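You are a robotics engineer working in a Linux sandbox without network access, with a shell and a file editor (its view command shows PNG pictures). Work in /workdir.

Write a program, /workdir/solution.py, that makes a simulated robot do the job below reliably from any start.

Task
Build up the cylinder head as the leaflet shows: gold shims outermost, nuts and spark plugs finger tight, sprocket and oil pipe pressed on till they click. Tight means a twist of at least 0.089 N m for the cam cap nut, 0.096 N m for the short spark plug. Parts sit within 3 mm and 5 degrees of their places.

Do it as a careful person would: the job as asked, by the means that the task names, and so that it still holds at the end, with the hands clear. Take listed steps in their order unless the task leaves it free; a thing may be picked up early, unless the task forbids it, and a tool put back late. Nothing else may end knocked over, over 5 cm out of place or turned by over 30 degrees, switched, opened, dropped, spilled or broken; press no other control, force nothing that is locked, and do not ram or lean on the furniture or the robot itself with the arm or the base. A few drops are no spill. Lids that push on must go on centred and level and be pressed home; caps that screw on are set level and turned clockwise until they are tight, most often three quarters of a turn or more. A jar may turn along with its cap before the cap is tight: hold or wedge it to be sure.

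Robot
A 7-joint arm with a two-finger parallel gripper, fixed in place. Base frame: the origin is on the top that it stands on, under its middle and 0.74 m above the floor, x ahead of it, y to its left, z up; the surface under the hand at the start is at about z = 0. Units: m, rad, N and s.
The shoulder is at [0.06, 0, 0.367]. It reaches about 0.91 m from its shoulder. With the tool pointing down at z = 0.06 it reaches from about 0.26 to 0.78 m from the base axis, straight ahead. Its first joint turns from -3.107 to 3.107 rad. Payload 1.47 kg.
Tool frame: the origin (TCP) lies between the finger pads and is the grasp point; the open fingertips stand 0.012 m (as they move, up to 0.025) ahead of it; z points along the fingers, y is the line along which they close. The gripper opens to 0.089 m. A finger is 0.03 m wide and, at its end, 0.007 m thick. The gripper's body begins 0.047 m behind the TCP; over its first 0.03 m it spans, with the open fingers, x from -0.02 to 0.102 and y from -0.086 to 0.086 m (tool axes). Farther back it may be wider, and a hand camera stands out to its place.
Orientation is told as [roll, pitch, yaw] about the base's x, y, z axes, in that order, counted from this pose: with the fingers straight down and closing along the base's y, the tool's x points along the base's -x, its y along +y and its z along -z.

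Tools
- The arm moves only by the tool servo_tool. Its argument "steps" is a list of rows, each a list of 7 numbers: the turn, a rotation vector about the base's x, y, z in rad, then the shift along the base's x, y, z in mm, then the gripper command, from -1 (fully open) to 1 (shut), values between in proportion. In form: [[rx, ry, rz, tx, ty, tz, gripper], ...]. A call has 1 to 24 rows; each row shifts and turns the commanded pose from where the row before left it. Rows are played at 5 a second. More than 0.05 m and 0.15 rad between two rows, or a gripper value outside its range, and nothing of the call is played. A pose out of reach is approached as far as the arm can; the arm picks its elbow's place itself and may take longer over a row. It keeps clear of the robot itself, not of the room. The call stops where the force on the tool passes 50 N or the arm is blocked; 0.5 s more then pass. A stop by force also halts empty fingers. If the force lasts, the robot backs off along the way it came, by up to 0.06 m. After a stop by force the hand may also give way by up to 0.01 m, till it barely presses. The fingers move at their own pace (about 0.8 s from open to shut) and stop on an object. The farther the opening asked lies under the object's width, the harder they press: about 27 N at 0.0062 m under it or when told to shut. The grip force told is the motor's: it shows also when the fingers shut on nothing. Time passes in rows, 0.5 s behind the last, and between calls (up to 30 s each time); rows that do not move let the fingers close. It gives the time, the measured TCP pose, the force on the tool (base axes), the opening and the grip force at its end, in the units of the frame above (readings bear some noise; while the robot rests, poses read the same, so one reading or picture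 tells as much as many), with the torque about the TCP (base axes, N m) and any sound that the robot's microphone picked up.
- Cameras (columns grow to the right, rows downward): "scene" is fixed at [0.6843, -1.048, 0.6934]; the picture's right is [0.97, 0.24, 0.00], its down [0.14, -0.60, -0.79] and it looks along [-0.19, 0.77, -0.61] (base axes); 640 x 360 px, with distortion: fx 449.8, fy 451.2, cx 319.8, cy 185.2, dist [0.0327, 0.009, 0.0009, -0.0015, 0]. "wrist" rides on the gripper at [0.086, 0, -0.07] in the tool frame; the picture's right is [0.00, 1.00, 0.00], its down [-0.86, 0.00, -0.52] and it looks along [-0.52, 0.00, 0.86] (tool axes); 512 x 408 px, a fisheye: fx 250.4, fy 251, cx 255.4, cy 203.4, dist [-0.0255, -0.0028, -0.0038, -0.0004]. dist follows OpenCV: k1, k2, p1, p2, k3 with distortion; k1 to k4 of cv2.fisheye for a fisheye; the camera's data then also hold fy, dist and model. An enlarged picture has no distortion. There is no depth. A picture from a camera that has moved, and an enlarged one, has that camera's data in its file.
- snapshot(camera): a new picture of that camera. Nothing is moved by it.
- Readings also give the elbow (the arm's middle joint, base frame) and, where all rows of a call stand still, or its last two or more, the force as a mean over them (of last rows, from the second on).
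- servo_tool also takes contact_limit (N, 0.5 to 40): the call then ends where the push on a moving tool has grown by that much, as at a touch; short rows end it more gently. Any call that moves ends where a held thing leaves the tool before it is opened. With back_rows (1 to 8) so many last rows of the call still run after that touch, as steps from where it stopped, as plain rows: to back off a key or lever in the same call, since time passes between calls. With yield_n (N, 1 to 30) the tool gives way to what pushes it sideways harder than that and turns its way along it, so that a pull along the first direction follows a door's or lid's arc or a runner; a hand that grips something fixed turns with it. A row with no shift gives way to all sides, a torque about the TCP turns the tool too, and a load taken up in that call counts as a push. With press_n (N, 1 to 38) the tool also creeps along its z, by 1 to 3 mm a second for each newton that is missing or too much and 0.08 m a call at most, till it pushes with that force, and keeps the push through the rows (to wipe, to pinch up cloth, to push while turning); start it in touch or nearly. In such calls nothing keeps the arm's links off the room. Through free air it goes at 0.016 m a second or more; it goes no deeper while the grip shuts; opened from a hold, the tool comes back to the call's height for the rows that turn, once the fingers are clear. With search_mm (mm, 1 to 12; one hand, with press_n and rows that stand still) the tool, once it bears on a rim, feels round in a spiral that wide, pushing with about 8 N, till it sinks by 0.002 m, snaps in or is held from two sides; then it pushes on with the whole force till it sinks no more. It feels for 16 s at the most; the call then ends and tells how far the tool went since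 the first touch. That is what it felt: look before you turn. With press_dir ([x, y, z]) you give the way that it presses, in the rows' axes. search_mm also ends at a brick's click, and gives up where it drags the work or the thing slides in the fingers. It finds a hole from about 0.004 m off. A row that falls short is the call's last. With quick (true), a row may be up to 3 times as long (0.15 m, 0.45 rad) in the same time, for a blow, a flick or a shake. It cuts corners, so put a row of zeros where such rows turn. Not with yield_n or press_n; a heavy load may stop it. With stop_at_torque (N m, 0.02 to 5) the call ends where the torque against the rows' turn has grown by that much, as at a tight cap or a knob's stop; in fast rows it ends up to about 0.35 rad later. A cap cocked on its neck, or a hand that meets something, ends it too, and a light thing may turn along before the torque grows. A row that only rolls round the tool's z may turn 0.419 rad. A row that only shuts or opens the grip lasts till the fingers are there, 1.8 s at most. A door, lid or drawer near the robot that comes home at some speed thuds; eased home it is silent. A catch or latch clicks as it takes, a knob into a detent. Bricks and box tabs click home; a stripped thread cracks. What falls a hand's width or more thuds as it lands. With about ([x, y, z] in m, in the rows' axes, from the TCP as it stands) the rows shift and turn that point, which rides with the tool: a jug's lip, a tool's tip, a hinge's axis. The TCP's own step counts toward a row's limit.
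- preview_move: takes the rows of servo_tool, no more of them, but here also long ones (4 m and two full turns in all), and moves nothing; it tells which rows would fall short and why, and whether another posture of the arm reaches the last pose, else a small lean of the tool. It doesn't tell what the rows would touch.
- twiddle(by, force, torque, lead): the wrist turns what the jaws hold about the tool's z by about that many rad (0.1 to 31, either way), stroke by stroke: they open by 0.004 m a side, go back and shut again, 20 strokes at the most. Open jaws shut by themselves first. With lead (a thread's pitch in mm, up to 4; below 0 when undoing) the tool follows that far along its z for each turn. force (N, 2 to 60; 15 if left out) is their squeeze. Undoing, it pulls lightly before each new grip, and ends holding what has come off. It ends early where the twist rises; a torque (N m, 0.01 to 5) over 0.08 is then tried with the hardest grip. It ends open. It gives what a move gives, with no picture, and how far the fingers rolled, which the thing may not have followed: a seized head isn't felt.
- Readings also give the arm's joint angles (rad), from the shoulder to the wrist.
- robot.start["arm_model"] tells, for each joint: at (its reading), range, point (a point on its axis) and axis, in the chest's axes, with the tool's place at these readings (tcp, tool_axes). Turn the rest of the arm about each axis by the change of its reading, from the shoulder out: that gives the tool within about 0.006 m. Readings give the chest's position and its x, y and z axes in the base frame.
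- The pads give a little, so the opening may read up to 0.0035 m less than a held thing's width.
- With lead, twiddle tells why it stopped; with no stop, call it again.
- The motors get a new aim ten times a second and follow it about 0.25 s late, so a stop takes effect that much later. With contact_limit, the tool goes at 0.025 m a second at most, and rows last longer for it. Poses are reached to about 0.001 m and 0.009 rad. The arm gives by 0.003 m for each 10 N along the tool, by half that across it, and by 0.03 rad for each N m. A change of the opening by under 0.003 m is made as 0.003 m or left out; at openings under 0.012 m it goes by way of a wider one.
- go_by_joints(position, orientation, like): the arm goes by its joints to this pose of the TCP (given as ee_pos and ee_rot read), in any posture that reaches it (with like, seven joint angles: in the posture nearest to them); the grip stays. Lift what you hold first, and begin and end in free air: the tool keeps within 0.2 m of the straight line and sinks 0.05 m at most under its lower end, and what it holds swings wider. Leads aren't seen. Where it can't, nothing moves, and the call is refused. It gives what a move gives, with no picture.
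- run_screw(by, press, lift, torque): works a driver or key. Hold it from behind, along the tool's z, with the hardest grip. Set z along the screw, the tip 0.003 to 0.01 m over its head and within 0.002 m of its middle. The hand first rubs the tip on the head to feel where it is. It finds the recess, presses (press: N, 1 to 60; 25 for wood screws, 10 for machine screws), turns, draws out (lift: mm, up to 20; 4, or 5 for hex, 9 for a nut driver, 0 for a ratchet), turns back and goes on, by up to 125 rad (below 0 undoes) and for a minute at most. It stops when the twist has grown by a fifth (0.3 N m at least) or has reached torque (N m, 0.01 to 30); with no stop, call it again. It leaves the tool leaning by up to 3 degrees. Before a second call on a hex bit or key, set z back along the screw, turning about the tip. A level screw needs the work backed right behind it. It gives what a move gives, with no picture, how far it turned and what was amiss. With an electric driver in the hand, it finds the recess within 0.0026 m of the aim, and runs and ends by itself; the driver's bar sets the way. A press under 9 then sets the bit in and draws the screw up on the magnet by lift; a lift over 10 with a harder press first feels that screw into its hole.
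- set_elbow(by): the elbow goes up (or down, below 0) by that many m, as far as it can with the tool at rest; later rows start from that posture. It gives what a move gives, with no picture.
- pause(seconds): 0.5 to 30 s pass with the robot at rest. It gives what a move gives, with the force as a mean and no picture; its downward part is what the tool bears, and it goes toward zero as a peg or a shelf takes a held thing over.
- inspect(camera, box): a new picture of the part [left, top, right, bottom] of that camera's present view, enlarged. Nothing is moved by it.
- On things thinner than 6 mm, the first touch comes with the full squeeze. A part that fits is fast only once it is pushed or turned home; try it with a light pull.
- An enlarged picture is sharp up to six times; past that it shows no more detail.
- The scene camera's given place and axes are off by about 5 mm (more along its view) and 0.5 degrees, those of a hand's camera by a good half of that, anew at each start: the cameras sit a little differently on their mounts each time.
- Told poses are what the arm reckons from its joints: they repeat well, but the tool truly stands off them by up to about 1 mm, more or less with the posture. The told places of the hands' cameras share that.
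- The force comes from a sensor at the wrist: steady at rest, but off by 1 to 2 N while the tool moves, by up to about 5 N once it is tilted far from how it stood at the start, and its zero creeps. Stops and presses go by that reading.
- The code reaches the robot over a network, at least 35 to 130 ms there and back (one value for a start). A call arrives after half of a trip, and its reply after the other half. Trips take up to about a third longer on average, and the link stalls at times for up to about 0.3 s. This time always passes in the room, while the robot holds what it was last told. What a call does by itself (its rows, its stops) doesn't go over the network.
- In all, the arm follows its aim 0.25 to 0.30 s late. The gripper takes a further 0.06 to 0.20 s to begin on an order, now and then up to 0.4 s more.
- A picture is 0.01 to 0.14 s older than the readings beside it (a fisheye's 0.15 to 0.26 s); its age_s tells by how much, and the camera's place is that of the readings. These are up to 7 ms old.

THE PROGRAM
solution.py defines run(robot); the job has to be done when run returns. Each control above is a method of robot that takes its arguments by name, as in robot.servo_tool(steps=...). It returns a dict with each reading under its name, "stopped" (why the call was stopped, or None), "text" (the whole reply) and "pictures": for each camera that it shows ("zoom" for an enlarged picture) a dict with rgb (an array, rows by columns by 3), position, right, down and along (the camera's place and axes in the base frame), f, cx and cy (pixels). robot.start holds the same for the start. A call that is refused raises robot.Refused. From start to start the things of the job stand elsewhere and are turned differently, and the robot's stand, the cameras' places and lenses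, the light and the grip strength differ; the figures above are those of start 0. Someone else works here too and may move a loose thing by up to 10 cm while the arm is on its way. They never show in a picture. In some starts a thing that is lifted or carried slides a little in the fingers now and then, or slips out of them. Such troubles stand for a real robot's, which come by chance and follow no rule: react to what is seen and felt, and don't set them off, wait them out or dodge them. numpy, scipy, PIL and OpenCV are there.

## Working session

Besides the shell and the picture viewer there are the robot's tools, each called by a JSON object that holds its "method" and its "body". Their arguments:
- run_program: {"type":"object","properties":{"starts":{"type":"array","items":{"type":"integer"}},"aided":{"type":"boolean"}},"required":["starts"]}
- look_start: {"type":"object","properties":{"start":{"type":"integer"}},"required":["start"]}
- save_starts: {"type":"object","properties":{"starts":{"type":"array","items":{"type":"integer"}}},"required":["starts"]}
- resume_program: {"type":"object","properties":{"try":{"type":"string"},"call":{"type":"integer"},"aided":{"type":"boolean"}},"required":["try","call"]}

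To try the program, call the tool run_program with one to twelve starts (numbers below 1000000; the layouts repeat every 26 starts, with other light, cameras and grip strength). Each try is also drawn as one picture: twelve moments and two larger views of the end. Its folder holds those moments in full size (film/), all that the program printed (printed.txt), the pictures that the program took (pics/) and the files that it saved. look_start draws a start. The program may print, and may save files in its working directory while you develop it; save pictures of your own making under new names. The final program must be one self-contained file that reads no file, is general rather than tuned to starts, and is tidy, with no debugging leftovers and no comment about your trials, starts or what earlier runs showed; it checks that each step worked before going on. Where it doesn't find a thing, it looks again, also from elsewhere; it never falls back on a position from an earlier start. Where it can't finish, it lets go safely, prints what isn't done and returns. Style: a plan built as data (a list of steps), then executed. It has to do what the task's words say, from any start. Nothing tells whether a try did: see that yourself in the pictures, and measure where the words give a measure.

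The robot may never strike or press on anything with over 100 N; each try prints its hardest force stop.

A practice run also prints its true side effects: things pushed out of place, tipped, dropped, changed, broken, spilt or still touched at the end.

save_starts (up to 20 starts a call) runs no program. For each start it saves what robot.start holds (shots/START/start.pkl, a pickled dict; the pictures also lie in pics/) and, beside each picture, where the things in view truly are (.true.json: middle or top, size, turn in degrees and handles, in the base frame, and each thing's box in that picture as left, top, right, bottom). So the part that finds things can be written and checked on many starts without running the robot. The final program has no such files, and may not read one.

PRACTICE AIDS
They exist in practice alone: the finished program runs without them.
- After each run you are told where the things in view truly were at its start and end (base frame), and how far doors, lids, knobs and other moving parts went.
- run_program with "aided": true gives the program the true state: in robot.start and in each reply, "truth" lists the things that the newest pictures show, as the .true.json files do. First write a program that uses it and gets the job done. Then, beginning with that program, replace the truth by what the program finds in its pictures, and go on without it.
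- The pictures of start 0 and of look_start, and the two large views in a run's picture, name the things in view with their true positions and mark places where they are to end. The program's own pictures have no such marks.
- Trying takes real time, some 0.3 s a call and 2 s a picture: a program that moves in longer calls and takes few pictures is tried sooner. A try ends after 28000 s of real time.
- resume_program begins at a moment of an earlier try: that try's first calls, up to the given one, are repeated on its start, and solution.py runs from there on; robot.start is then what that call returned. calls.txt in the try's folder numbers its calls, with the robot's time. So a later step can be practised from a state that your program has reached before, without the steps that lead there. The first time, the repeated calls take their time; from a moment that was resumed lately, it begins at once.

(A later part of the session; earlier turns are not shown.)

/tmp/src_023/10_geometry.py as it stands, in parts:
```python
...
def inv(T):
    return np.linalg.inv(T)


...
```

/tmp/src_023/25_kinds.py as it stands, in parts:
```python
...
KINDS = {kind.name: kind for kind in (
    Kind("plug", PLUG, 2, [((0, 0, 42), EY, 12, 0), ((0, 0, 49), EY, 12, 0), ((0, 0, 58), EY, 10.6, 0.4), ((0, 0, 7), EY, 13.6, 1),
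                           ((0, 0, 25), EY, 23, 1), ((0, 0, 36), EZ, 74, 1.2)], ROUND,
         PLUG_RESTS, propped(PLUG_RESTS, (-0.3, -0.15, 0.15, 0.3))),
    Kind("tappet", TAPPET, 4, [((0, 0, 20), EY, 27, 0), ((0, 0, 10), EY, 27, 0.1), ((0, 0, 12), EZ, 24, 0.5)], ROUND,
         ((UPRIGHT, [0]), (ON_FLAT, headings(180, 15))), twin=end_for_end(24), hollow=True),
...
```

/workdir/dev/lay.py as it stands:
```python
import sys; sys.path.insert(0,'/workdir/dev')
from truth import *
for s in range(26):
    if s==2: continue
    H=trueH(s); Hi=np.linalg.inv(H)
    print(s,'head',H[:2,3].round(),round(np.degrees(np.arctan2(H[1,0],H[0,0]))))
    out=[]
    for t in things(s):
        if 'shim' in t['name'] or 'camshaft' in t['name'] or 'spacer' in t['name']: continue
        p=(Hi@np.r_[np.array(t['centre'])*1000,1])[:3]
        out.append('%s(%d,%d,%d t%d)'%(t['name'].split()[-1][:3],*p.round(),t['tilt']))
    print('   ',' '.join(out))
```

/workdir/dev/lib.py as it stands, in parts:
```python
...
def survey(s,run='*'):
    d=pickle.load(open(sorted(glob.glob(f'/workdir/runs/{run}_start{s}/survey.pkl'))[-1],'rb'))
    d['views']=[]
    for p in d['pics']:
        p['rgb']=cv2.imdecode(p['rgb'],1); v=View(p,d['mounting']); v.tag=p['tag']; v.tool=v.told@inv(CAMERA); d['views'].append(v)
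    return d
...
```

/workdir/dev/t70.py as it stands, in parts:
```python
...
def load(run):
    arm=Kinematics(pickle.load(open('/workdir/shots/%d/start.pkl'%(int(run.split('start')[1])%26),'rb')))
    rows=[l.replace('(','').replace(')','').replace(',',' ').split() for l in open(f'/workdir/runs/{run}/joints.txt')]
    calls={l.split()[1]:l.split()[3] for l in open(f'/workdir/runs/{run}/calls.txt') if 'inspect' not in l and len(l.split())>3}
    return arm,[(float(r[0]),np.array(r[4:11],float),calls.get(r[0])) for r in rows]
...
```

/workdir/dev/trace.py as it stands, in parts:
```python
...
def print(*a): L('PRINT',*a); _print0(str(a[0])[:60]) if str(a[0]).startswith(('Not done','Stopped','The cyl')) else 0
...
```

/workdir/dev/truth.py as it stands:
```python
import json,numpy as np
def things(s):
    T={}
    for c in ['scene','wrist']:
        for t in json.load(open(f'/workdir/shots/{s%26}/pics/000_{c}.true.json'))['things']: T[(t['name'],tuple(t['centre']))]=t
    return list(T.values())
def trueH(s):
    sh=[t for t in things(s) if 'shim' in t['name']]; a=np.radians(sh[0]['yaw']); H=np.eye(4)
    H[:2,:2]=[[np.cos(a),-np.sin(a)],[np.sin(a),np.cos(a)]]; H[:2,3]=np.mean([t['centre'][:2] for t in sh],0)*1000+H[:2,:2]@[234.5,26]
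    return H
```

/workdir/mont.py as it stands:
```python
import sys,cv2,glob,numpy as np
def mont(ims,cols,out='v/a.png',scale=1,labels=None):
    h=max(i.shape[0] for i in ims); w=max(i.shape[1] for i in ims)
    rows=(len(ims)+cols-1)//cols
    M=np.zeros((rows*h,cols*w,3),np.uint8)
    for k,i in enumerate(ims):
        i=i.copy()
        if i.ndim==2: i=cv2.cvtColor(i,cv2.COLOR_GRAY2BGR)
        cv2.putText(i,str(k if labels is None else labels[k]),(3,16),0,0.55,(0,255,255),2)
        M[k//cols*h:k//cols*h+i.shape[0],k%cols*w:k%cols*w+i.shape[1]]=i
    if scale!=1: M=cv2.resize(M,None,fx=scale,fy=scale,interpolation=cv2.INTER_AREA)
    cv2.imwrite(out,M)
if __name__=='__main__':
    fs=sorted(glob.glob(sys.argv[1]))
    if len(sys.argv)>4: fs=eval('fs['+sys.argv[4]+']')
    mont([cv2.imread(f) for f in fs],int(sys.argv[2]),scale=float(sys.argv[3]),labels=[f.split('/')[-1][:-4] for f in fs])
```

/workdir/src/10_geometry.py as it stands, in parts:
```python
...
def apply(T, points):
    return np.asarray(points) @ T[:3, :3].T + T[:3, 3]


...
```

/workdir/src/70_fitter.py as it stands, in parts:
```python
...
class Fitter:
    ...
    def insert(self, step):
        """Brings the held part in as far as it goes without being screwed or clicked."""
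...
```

```bash
cd /workdir; awk '/examine plug/{f=1} f' runs/023_start14/log.txt | grep -v "hardest\|straighten" | cut -c1-190 | head -60; python3 dev/lay.py 2>/dev/null | cut -c1-220 | head -30
```

```text
 752.9 examine plug True (127.6,-61.9,24.1)z-0.02 moved (0.1,-0.4,-0.1) ev 118 100 98 73 123 38 es 147/0.73 130/0.70 106/0.64 44/0.50 140/0.72 -18/0.36 
 752.9 PLAN plug at (-50, -64) (127.6,-61.9,24.1)z-0.02 DOWN c6.3 w74 -5/0 o78 > -5/0 o84 at (-413.1,57.5,22.2) 18s
 776.4   track True 0.77 len316 moved (-0.2,0.1,-0.0) 
 781.6   grip w74.9 0.81 dhand(-0.5,0.3,0.0) (0.2,0.0,0.1) 
 791.8    said ['stopped in row 7: TOUCH'] at (-412.8,56.0,20.5) F (0.0,0.0,-0.2) w73.9
 795.0   set down 0.44/0.54/0.46/0.31/0.57/0.53/0.58/0.58
 803.1 examine plug True (131.8,-0.8,24.0)z0.00 moved (-0.2,-0.6,-0.1) ev 86 95 93 93 76 35 es 138/0.73 127/0.70 125/0.70 127/0.70 107/0.65 19/0.45 
 803.1 PLAN plug at (-50, -64) (131.8,-0.8,24.0)z0.00 DOWN c5.2 w13 43/0 o43 > 33/0 o43 at (-222.3,148.3,51.9) 22s
 832.8   track True 0.73 len325 moved (0.5,0.2,0.0) 
 838.2   grip w18.1 0.34 dhand(0.0,0.0,0.0) (0.0,0.0,0.0) 
 843.2    said ['heard: thud', 'stopped: the held thing left the tool; the commanded pose is now the measured one'] at (156.2,71.7,136.1) F (0.9,-1.2,0.2) w0.0
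 849.3   set down 
 849.3 PRINT plug at (-50, -64): it slipped out of the fingers
 860.5   verify 0.68 dropped 0
 860.5 stock plug(-411,63,10 z0.0) shims ['g', 'b', 'g', 'b'] 1s
 880.9   verify 0.63 dropped 0
 880.9 stock plug(-411,63,10 z0.0) plug(152,-28,24 z0.0) shims ['g', 'b', 'g', 'b'] 13s
 902.4 examine plug True (152.3,-28.7,24.2)z0.01 moved (0.2,-0.3,0.1) ev 124 116 122 118 98 113 es 130/0.68 126/0.68 120/0.66 138/0.71 107/0.63 127/0.69 
 902.4 PLAN plug at (-50, -64) (152.3,-28.7,24.2)z0.01 NONE 16s
 902.4 PRINT plug at (-50, -64): there is no way to take the plug
 928.8 examine plug True (152.5,-29.0,24.2)z0.01 moved (0.3,0.2,0.0) ev 131 118 132 121 83 99 es 139/0.70 122/0.66 137/0.70 135/0.70 81/0.58 107/0.64 
 928.8 PLAN plug at (-50, -64) (152.5,-29.0,24.2)z0.01 NONE 16s
 928.8 PRINT plug at (-50, -64): there is no way to take the plug
 956.8 examine plug True (-411.5,63.0,9.2)z-0.00 moved (0.3,-0.4,-1.2) ev 158 158 160 115 142 93 es 115/0.66 111/0.65 121/0.68 43/0.49 101/0.62 9/0.42 
 956.8 PLAN plug at (-50, -64) (-411.5,63.0,9.2)z-0.00 seat c2.3 w10 -30/0 o18 > 59/0 o20 at (-71.2,-64.0,119.7) 0s
 963.6   track True 0.81 len315 moved (-0.6,-0.2,0.0) 
 968.3   grip w11.2 0.77 dhand(-0.5,0.9,0.2) (0.0,-0.1,0.1) 
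 974.2   seat 0.72/0.77 slid (1.8,0.0,0.8) dhand(-0.0,-0.0,-0.0) (-0.0,0.0,-0.0) head 0.84 (-1.4,-0.3,-0.3) off (0.3,0.8,24.5) 
 975.7   seat 0.70/0.74 slid (1.8,-0.0,0.9) dhand(-0.0,-0.0,-0.0) (-0.0,0.0,-0.0) head 0.83 (-1.2,-0.1,-0.3) off (-0.8,-0.5,14.6) 
 977.2   seat 0.73/0.78 slid (1.8,-0.0,1.0) dhand(-0.0,-0.0,-0.0) (-0.0,-0.0,-0.0) head 0.81 (-1.4,-0.2,-0.3) off (0.3,0.2,14.2) 
 980.1   push True gap 3.6 aside 1.4 F (2.4,-0.8,0.6)
 982.5   gauge views 1 best 0.63 head 0.89 gap 4.8 aside 0.0 
 982.5 PLAN plug at (-50, -64) (-50.0,-64.0,89.8)z1.00 seat c0.3 w12 0/0 o22 > 0/0 o22 at (-50.0,-64.0,123.4) 1s
 991.0   track True 0.56 len264 moved (-0.8,0.1,0.0) 
 995.6   grip w11.2 0.56 dhand(-0.2,0.5,0.0) (0.1,-0.3,0.0) 
 997.0    said ['stopped in row 1: TOUCH'] at (-50.7,-63.1,118.6) F (1.2,0.2,-0.5) w11.2
 997.0   push True gap 4.8 aside 1.0 F (1.2,0.2,-0.5)
 998.5    said ['stopped in row 5: TOUCH'] at (-50.7,-63.1,118.6) F (1.3,0.2,-0.3) w11.2
1006.3    said ['fingers rolled: 2.199', 'strokes: 2'] at (-49.2,-63.7,118.1) F (0.4,-0.2,-0.8) w18.1
1007.3   gauge views 1 best 0.78 head 0.89 gap 5.0 aside 0.1 
1018.1 examine plug True (152.5,-28.6,24.3)z-0.03 moved (-0.4,0.1,0.1) ev 129 117 119 132 106 124 es 134/0.69 119/0.66 125/0.67 142/0.72 109/0.64 131/0.70 
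1018.1 PLAN plug at (50, -64) (152.5,-28.6,24.3)z-0.03 NONE 17s
1018.1 PRINT plug at (50, -64): there is no way to take the plug
1046.0 examine plug True (152.5,-28.2,22.1)z-0.03 moved (-0.4,-0.1,-2.3) ev 116 84 135 140 84 123 es 144/0.72 117/0.65 148/0.72 148/0.73 77/0.57 123/0.68 
1046.0 PLAN plug at (50, -64) (152.5,-28.2,22.1)z-0.03 NONE 14s
1046.0 PRINT Stopped: there is no way to take the plug.
1062.9 PRINT Not done: plug at (50, -64)
1062.9 END real 1644s
0 head [ 459. -270.] 90
    tap(-94,96,27 t0) tap(-161,60,27 t0) tap(-308,-141,12 t0) tap(74,-140,12 t0) cap(-306,139,25 t0) cap(-204,15,25 t0) nut(-314,56,22 t0) nut(-260,11,22 t0) nut(-39,99,22 t0) nut(-129,-64,22 t0)
1 head [ 459. -270.] 90
    tap(-233,64,27 t0) tap(-62,90,27 t0) tap(-109,160,27 t0) tap(1,-124,27 t0) cap(-158,19,25 t0) cap(-180,146,25 t0) nut(-351,60,7 t90) nut(-334,21,22 t0) nut(-132,94,22 t0) nut(120,-134,7 t90)
3 head [ 459. -270.] 90
    tap(-173,102,27 t0) tap(-366,112,13 t90) tap(-19,-146,12 t0) tap(-55,95,27 t0) cap(-263,-146,17 t21) cap(-127,-141,20 t20) nut(-332,71,22 t0) nut(-276,55,22 t0) nut(46,-113,22 t0) nut(150,168,22 t0)
4 head [509. 330.] 90
    tap(-68,-142,12 t0) tap(-107,157,27 t0) tap(31,92,27 t0) tap(-82,96,27 t0) cap(-326,179,20 t20) cap(-173,114,25 t0) nut(-263,5,22 t0) nut(-258,34,22 t0) nut(-188,155,22 t0) nut(-220,158,22 t0)
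5 head [509. 380.] 90
    tap(-1,-139,12 t0) tap(-240,162,27 t0) tap(37,92,27 t0) tap(-261,-141,12 t0) cap(-89,198,9 t90) cap(-312,145,25 t0) nut(-351,69,7 t0) nut(-307,89,22 t0) nut(-159,115,22 t0) nut(130,29,22 t0)
6 head [359. 330.] 90
    tap(-367,-139,13 t90) tap(-213,17,27 t0) tap(-231,-143,12 t0) tap(-167,128,27 t0) cap(-386,135,10 t180) cap(16,215,10 t180) nut(-261,87,22 t0) nut(-258,34,22 t0) nut(41,-136,7 t90) nut(-287,184,7 t90)
7 head [370. 359.] 180
    tap(-116,81,27 t0) tap(-35,88,27 t0) tap(-273,-98,27 t0) tap(49,85,27 t0) cap(-293,151,25 t0) cap(-233,115,25 t0) nut(-352,94,7 t90) nut(-361,59,7 t0) nut(-150,-102,22 t0) nut(133,184,7 t0)
8 head [516. 134.] 135
    tap(-318,131,27 t0) tap(-115,-160,13 t89) tap(-255,-160,13 t90) tap(-2,-155,14 t90) cap(-173,152,25 t0) cap(-104,112,25 t0) nut(-326,69,22 t0) nut(-364,5,7 t0) nut(-241,102,22 t0) nut(83,108,22 t0)
9 head [409. 330.] 90
    tap(-338,-113,27 t0) tap(-102,171,27 t0) tap(-125,-143,12 t0) tap(-130,61,27 t0) cap(-240,140,25 t0) cap(-247,-157,9 t90) nut(-314,71,22 t0) nut(-359,28,7 t0) nut(-191,-110,22 t0) nut(-181,-73,22 t0)
10 head [516. 134.] 135
    tap(-161,-153,13 t90) tap(-354,-86,12 t0) tap(-51,86,27 t0) tap(92,-117,27 t0) cap(-280,114,25 t0) cap(-223,168,25 t0) nut(-306,7,22 t0) nut(-273,23,22 t0) nut(-238,-124,22 t0) nut(-272,196,7 t90)
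11 head [459. 330.] 90
    tap(-223,20,27 t0) tap(-303,-143,12 t0) tap(-266,205,13 t90) tap(-68,204,13 t90) cap(-340,136,20 t20) cap(-183,-116,25 t0) nut(-301,14,22 t0) nut(-258,34,22 t0) nut(-22,183,7 t0) nut(58,159,22 t0)
12 head [558. -91.] 45
    tap(-184,-120,27 t0) tap(-276,-70,27 t0) tap(-355,-92,12 t0) tap(-148,86,27 t0) cap(-208,72,25 t0) cap(-24,155,25 t0) nut(-323,46,22 t0) nut(-334,79,22 t0) nut(-330,134,22 t0) nut(-96,166,22 t0)
13 head [ 409. -320.] 90
    tap(-289,-149,13 t90) tap(-35,-144,12 t0) tap(70,-153,13 t90) tap(-96,85,27 t0) cap(-221,-143,9 t90) cap(-192,157,25 t0) nut(-305,34,22 t0) nut(-356,21,7 t0) nut(-191,11,22 t0) nut(-159,-123,22 t0)
14 head [509. 330.] 90
    tap(-206,198,13 t90) tap(-358,-65,12 t0) tap(-45,-141,12 t0) tap(15,162,27 t0) cap(-157,32,25 t0) cap(-170,116,25 t0) nut(-266,11,22 t0) nut(-331,39,22 t0) nut(-149,-144,7 t90) nut(108,163,22 t0)
15 head [409. 430.] 90
    tap(-276,-159,13 t89) tap(-83,-157,14 t90) tap(-303,-90,27 t0) tap(-107,105,27 t0) cap(-175,-122,25 t0) cap(-173,-70,25 t0) nut(-355,96,7 t0) nut(-362,30,7 t0) nut(-336,-16,22 t0) nut(-239,-84,22 t0)
```

```bash
cd /workdir; awk '/examine plug/{f=1} f' runs/023_start27/log.txt | grep -v "hardest\|straighten" | cut -c1-190 | head -60; cat dev/t40.py; cat dev/lib.py
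```

```text
 813.5 examine plug True (188.1,-126.1,23.7)z0.00 moved (0.3,-1.1,-1.7) ev 77 71 111 109 49 -13 es 118/0.66 115/0.65 125/0.68 126/0.68 10/0.42 -23/0.35 
 813.5 PLAN plug at (-50, -64) (188.1,-126.1,23.7)z0.00 seat c1.5 w12 -29/0 o22 > 59/0 o22 at (-34.3,-73.1,115.9) 1s
 818.0   track True 0.59 len312 moved (-1.1,1.8,0.1) 
 822.3   grip w11.6 0.49 dhand(-0.2,-0.1,0.1) (0.1,0.2,0.1) 
 830.1   seat 0.41/0.70 slid (0.9,0.0,-0.6) dhand(0.9,0.1,-0.6) (-0.0,3.6,-0.0) head 0.72 (0.2,-0.5,-0.2) off (1.0,1.0,25.3) 
 831.4   seat 0.67/0.80 slid (-0.8,0.0,-1.6) dhand(-0.8,-0.0,-1.6) (0.0,-3.2,0.0) head 0.76 (0.2,-0.6,-0.2) off (1.0,-1.0,15.2) 
 832.8   seat 0.76/0.77 slid (0.0,0.0,0.0) dhand(-0.0,0.0,-0.0) (0.0,0.0,-0.0) head 0.77 (0.6,-0.7,-0.2) off (0.5,0.0,14.4) 
 835.8   push True gap 5.6 aside 1.1 F (4.1,1.1,3.8)
 838.0   gauge views 1 best 0.77 head 0.88 gap 3.6 aside 0.0 
 838.0 PLAN plug at (-50, -64) (-50.0,-64.0,88.6)z1.00 seat c0.7 w10 0/0 o20 > 0/0 o20 at (-50.0,-64.0,132.4) 2s
 847.9   track True 0.74 len264 moved (-1.1,1.5,0.0) 
 852.3   grip w10.4 0.64 dhand(-0.3,0.4,-0.0) (0.1,0.2,-0.0) 
 853.5   push True gap 3.7 aside 1.7 F (-0.3,0.1,-0.3)
 863.4   gauge views 1 best 0.65 head 0.72 gap 5.2 aside 0.1 
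 870.9 examine plug True (303.7,-141.8,10.5)z0.00 moved (-1.0,0.4,0.1) ev 127 127 132 111 130 128 es 116/0.67 116/0.66 110/0.65 99/0.63 111/0.65 112/0.65 
 870.9 PLAN plug at (50, -64) (303.7,-141.8,10.5)z0.00 DOWN c2.5 w10 0/15 o18 > 0/0 o20 at (414.6,-135.4,33.0) 7s
 886.0   track True 0.61 len312 moved (-0.5,0.0,-0.0) 
 891.3   grip w10.4 0.59 dhand(-0.4,0.5,0.1) (-0.1,-0.1,0.2) 
 901.9   set down 0.59/0.59/0.35/0.29/0.47/0.46/0.44/0.48
 907.3 examine plug True (410.5,-108.1,12.0)z0.02 moved (-0.3,3.4,0.4) ev 123 114 154 143 100 92 es 81/0.58 121/0.67 123/0.67 126/0.68 55/0.52 26/0.46 
 907.3 PLAN plug at (50, -64) (410.5,-108.1,12.0)z0.02 seat c1.6 w12 -29/0 o22 > 59/0 o22 at (65.7,-73.1,115.9) 0s
 913.6   track True 0.66 len310 moved (-0.7,-2.0,-0.0) 
 918.0   grip w11.2 0.69 dhand(1.0,0.8,-0.5) (0.1,-0.2,0.1) 
 925.6   seat 0.56/0.68 slid (0.9,0.0,2.2) dhand(0.0,0.1,0.0) (0.0,-0.0,0.0) head 0.82 (-0.0,-0.5,-0.2) off (0.2,1.5,25.2) 
 926.9   seat 0.54/0.74 slid (1.1,-0.0,2.1) dhand(1.1,0.0,2.2) (-0.0,4.1,-0.0) head 0.81 (-0.1,-0.5,-0.3) off (-1.7,1.5,14.0) 
 928.3   seat 0.67/0.71 slid (-0.1,-0.0,0.2) dhand(0.0,-0.0,0.0) (-0.0,0.0,-0.0) head 0.81 (0.1,-0.3,-0.3) off (0.1,0.0,15.4) 
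 931.8   push False gap 15.6 aside 0.7 F (4.1,1.3,5.7)
 934.6   seat 0.56/0.61 slid (-2.5,-0.0,2.1) dhand(-0.0,0.0,-0.0) (-0.0,-0.0,-0.0) head 0.79 (-0.2,0.1,-0.3) off (-0.1,0.6,25.3) 
 936.0   seat 0.48/0.55 slid (-2.4,-0.0,1.5) dhand(-0.0,0.0,-0.0) (0.0,-0.0,-0.0) head 0.78 (-0.0,-0.7,-0.2) off (-0.3,0.1,15.2) 
 939.5   push False gap 15.3 aside 0.7 F (2.8,1.4,5.8)
 942.3   seat 0.54/0.58 slid (-0.1,-0.0,-0.2) dhand(-0.0,0.0,-0.0) (0.0,-0.0,0.0) head 0.78 (0.0,-0.0,-0.3) off (1.0,0.2,25.3) 
 943.7   seat 0.51/0.54 slid (-2.4,-0.1,1.5) dhand(-0.0,0.0,-0.0) (0.0,-0.0,0.0) head 0.79 (0.1,-0.2,-0.3) off (-0.4,0.3,15.1) 
 947.1   push False gap 15.4 aside 0.9 F (3.2,2.5,6.8)
 947.1 PRINT plug at (50, -64): it does not go in
 964.7   set down 0.46/0.48/0.61/0.34/0.38/0.64/0.44/0.36
 970.1 examine plug True (409.1,-107.0,10.6)z-0.00 moved (-2.0,1.8,0.2) ev 132 131 138 107 70 67 es 133/0.70 133/0.69 123/0.68 90/0.60 28/0.46 6/0.41 
 970.1 PLAN plug at (50, -64) (409.1,-107.0,10.6)z-0.00 seat c2.6 w10 -30/0 o20 > 59/0 o20 at (60.6,-82.3,119.7) 1s
 979.1   track True 0.65 len312 moved (-0.4,-0.0,-0.0) 
 983.5   grip w10.8 0.68 dhand(-0.3,0.3,0.2) (-0.1,0.2,-0.2) 
 993.0   seat 0.53/0.60 slid (-2.5,0.0,2.8) dhand(0.0,0.0,0.0) (-0.0,0.0,-0.0) head 0.83 (-0.2,-0.8,-0.3) off (0.6,0.2,25.9) 
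 994.4   seat 0.55/0.59 slid (1.5,-0.0,1.2) dhand(-0.0,0.0,0.0) (-0.0,0.0,-0.0) head 0.76 (0.1,-0.4,-0.6) off (-0.2,0.1,14.4) 
 997.6   push True gap 5.6 aside 0.8 F (3.3,0.8,1.9)
 999.8   gauge views 1 best 0.56 head 0.82 gap 5.9 aside 0.1 
 999.8 PLAN plug at (50, -64) (50.1,-64.0,90.8)z1.00 seat c0.7 w10 0/0 o20 > 0/0 o20 at (50.0,-64.0,132.4) 2s
1009.7   track True 0.56 len264 moved (-0.6,0.3,0.0) 
1014.1   grip w10.4 0.49 dhand(0.1,0.3,0.0) (0.3,-0.3,-0.0) 
1015.3   push True gap 5.9 aside 1.2 F (-1.5,1.0,0.4)
1025.3   gauge views 1 best 0.66 head 0.80 gap 5.0 aside 0.2 
1026.8 PRINT The cylinder head is built up.
1026.8 END real 1653s
# offline planner test: whole plan on the surveyed layouts
from t20 import *
class FakeHand: pass
def bench_of(s):
    d=survey(s); H=d['head']; st=pickle.load(open(f'/workdir/shots/{s%26}/start.pkl','rb'))
    h=FakeHand(); h.arm=Kinematics(st); h.opening=40; h.aim=shift(400,0,300)@downward(0)
    b=Bench(h); b.head=H; b.leaflet=np.load(f'/workdir/v/leaf{s}.npy')
    b.parts=[Part(KINDS[n],H@T) for n,T in HOMES]+[Part(SHIMS[k%2],H@T) for k,T in enumerate(SHIM_POSTS)]+[Part(KINDS[n],T) for n,T in pickle.load(open(f'/workdir/v/parts{s}.pkl','rb'))]
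    return b
def lean(T): return '%d/%d'%(np.degrees(np.arctan2(T[2,0],-T[2,2])),np.degrees(np.arcsin(T[2,1])))
def desc(b,m,p):
    return 'c%.1f w%d %s>%s'%(m.cost,m.hold.width,lean(m.pick.tool),lean(m.put.tool))
if __name__=='__main__':
  for s in map(int,sys.argv[1:]):
    b=bench_of(s); pl=Planner(b); T0=time.time(); line=[]
    for step in build_plan():
        loose=sorted([p for p in b.parts if p.kind is step.kind and not p.fitted],key=lambda p:-abs(p.pose[2,2]))
        if not loose: print(s,step,'missing'); continue
        p=loose[0]; z0=p.pose[2,2]; where='(%d,%d)'%tuple(apply(inv(b.head),p.centre)[:2]); out=[]; t=time.time()
        for k in range(4):
            m=pl.move_for(p,step)
            if m is None: out.append('NONE'); break
            out.append(('' if m.to_seat else 'down ')+desc(b,m,p))
            if m.to_seat: break
            p.pose=settled(p.kind,m.put.tool@inv(m.hold.tool),b.head); p.troubles+=1; out[-1]+=' z%.0f'%p.pose[2,2]
        if m and step.thread and step.stands:
            p.pose=step.pose_at(b.head,step.thread); p.fitted=True
            if pl.move_for(p,step) is None: out.append('NOSCREW')
        if len(out)>1 or m is None or m.cost>2.6 or time.time()-t>15: line.append('%s%s z%.0f %.0fs '%(step.kind.name,where,z0,time.time()-t)+' | '.join(out))
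        p.pose=step.pose_at(b.head,0); p.fitted=True
    print(s,'%.0fs'%(time.time()-T0),'\n    '.join(line),flush=True)
import glob,sys,pickle
sys.path.insert(0,'/workdir')
from mont import mont
for _f in sorted(glob.glob('/workdir/src/[1-8]*.py')): exec(compile(open(_f).read(),_f,'exec'))
np.set_printoptions(precision=2,suppress=True,linewidth=170)
def over(view,items,s=1,crop=None,gamma=.8,screens=()):
    im=(255*(view.rgb[:,:,::-1]/255.)**gamma).astype(np.uint8); o=np.zeros(2)
    if crop is not None:
        c=view.project(np.array(crop[0])); h=crop[1]*view.scale_at(np.array(crop[0])); o=c-h; s=crop[2]/(2*h)
        im=cv2.warpAffine(im,np.array([[s,0,-o[0]*s],[0,s,-o[1]*s]]),(crop[2],crop[2]),flags=cv2.INTER_CUBIC)
    elif s!=1: im=cv2.warpAffine(im,np.array([[s,0,0],[0,s,0.]]),tuple(int(v) for v in view.size*s),flags=cv2.INTER_CUBIC)
    for k,(shape,T) in enumerate(items):
        for q in outline(shape,T,view,screens)[1]: cv2.circle(im,tuple(np.round((q-o)*s*8).astype(int)),7,(0,0,255) if k%2==0 else (255,0,255),-1,cv2.LINE_AA,3)
    return im
def show(T): return 'p%s z%s x%s'%(T[:3,3].round(1),T[:3,2].round(2),T[:3,0].round(2))
def survey(s,run='*'):
    d=pickle.load(open(sorted(glob.glob(f'/workdir/runs/{run}_start{s}/survey.pkl'))[-1],'rb'))
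    d['views']=[]
    for p in d['pics']:
        p['rgb']=cv2.imdecode(p['rgb'],1); v=View(p,d['mounting']); v.tag=p['tag']; v.tool=v.told@inv(CAMERA); d['views'].append(v)
    return d
import json
def rawview(run,n,mounting=np.eye(4)):
    f=sorted(glob.glob(f'/workdir/runs/{run}/pics/*zoom.png'))[n-1]; p=json.load(open(f[:-3]+'json')); p['rgb']=cv2.imread(f)[:,:,::-1]
    v=View(p,mounting); v.tool=v.told@inv(CAMERA); return v
class FakeHand: pass
_states={}
def replay(run,n):
    """view n of a traced run and the bench as it was then"""
    if run not in _states:
        _states[run]=[]
        with open(f'/workdir/runs/{run}/state.pkl','rb') as f:
            while f.peek(1): _states[run].append(pickle.load(f))
    d=_states[run][n-1]; v=rawview(run,n,d['mounting']); v.told=d['told']; v.camera=v.told@d['mounting']; v.tool=v.told@inv(CAMERA); v.focal,v.middle=d['focal'],d['middle']
    v.fingers=[(fingers_shape(round(d['opening'])),v.tool)]; v.truth=d['truth']
    h=FakeHand(); h.arm=Kinematics(pickle.load(open('/workdir/shots/%d/start.pkl'%(int(run.split('start')[1])%26),'rb'))); h.opening=d['opening']; h.aim=h.tool=d['tool']; h.joints=d['joints']
    b=Bench(h); b.head,b.leaflet=d['head'],d['leaflet']; b.parts=[Part(KINDS[k],T,f,l) for k,T,f,l in d['parts']]
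    b.held=None if d['held'] is None else b.parts[d['held']]; b.in_hand=d['in_hand']
    return v,b
HOMES=[(n,KINDS[n].homes[0]) for n in ('camshaft','spacer','sprocket','oil pipe')]; SHIM_POSTS=np.array(SHIMS[0].homes)
```

```bash
cd /workdir; grep -H "left the tool" runs/0*/log.txt | cut -c1-220 | sed 's/the commanded pose is now the measured one//; s/runs\///; s/\/log.txt//' ; ls runs | tr '\n' ' '; python3 - <<'E'
import pickle,glob,sys
sys.path.insert(0,'dev')
from lib import *
for f in sorted(glob.glob('v/parts*.pkl'),key=lambda f:int(f[7:-4])):
    s=int(f[7:-4]); H=survey(s)['head']
    print(s,[(n,apply(inv(H),apply(T,KINDS[n].shape.centre))[:2].round().tolist()) for n,T in pickle.load(open(f,'rb')) if n=='plug'])
E
```

```text
021_start13: 643.0    said ['stopped in row 7: the held thing left the tool; '] at (-50.3,23.1,170.4) F (-0.3,-0.3,0.6) w0.0
021_start4: 245.5    said ['stopped in row 1: the held thing left the tool; '] at (-259.7,-27.3,51.0) F (-0.0,0.2,1.2) w0.0
022_start9: 578.6    said ['the tool went since the first touch: [0.0026, -0.0038, -0.0102]', 'stopped in row 2: the held thing left the tool; '] at (35.0,-79.2,110.
023_start14: 843.2    said ['heard: thud', 'stopped: the held thing left the tool; '] at (156.2,71.7,136.1) F (0.9,-1.2,0.2) w0.0
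023_start25: 414.6    said ['stopped in row 19: the held thing left the tool; '] at (129.3,113.4,84.1) F (-0.6,-0.1,0.2) w0.0
023_start25:1653.3    said ['stopped in row 3: the held thing left the tool; '] at (-419.5,-23.7,75.0) F (-0.8,0.7,-0.6) w1.1
023_start27: 591.9    said ['hardest press of base, trunk or arm so far: 52 N', 'stopped in row 11: the held thing left the tool; '] at (-164.8,-86.6,81.6) F (0.7,1.
023_start27: 698.1    said ['heard: thud', 'hardest press of base, trunk or arm so far: 52 N', 'stopped in row 19: the held thing left the tool; '] at (172.1,-0.8,14
003_start1 004_start1 005_start1 006_start1 007_start1 008_start1 009_start1 010_start1 011_start1 012_start1 013_start0 013_start15 013_start24 013_start3 013_start6 013_start8 014_start1 014_start10 014_start11 014_start12 014_start4 014_start5 014_start7 014_start9 015_start1 016_start1 017_start13 017_start18 017_start20 017_start34 018_start4 019_start0 019_start13 019_start3 019_start8 020_start0 020_start13 021_start0 021_start1 021_start13 021_start4 022_start12 022_start18 022_start4 022_start9 023_start14 023_start25 023_start27 023_start32 024_start0 0 [('plug', [200.0, 140.0]), ('plug', [342.0, -10.0])]
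1 [('plug', [190.0, -125.0]), ('plug', [306.0, -143.0])]
3 [('plug', [139.0, -98.0]), ('plug', [155.0, -31.0])]
4 [('plug', [261.0, -115.0]), ('plug', [164.0, 93.0])]
5 [('plug', [183.0, 62.0])]
6 [('plug', [-27.0, -145.0]), ('plug', [287.0, -108.0])]
7 [('plug', [151.0, -70.0]), ('plug', [193.0, -13.0])]
8 [('plug', [178.0, -15.0]), ('plug', [210.0, -118.0])]
9 [('plug', [367.0, -77.0]), ('plug', [262.0, 144.0])]
10 [('plug', [218.0, 195.0]), ('plug', [189.0, 55.0])]
11 [('plug', [-6.0, -143.0]), ('plug', [259.0, -115.0])]
12 [('plug', [277.0, -115.0]), ('plug', [287.0, 121.0])]
13 [('plug', [136.0, 50.0]), ('plug', [182.0, -7.0])]
15 [('plug', [108.0, -131.0]), ('plug', [225.0, 130.0])]
18 [('plug', [170.0, -109.0]), ('plug', [167.0, 96.0])]
20 [('plug', [138.0, 57.0]), ('plug', [103.0, -129.0])]
24 [('plug', [107.0, 84.0]), ('plug', [154.0, 33.0])]
34 [('plug', [178.0, -16.0]), ('plug', [209.0, -119.0])]
```

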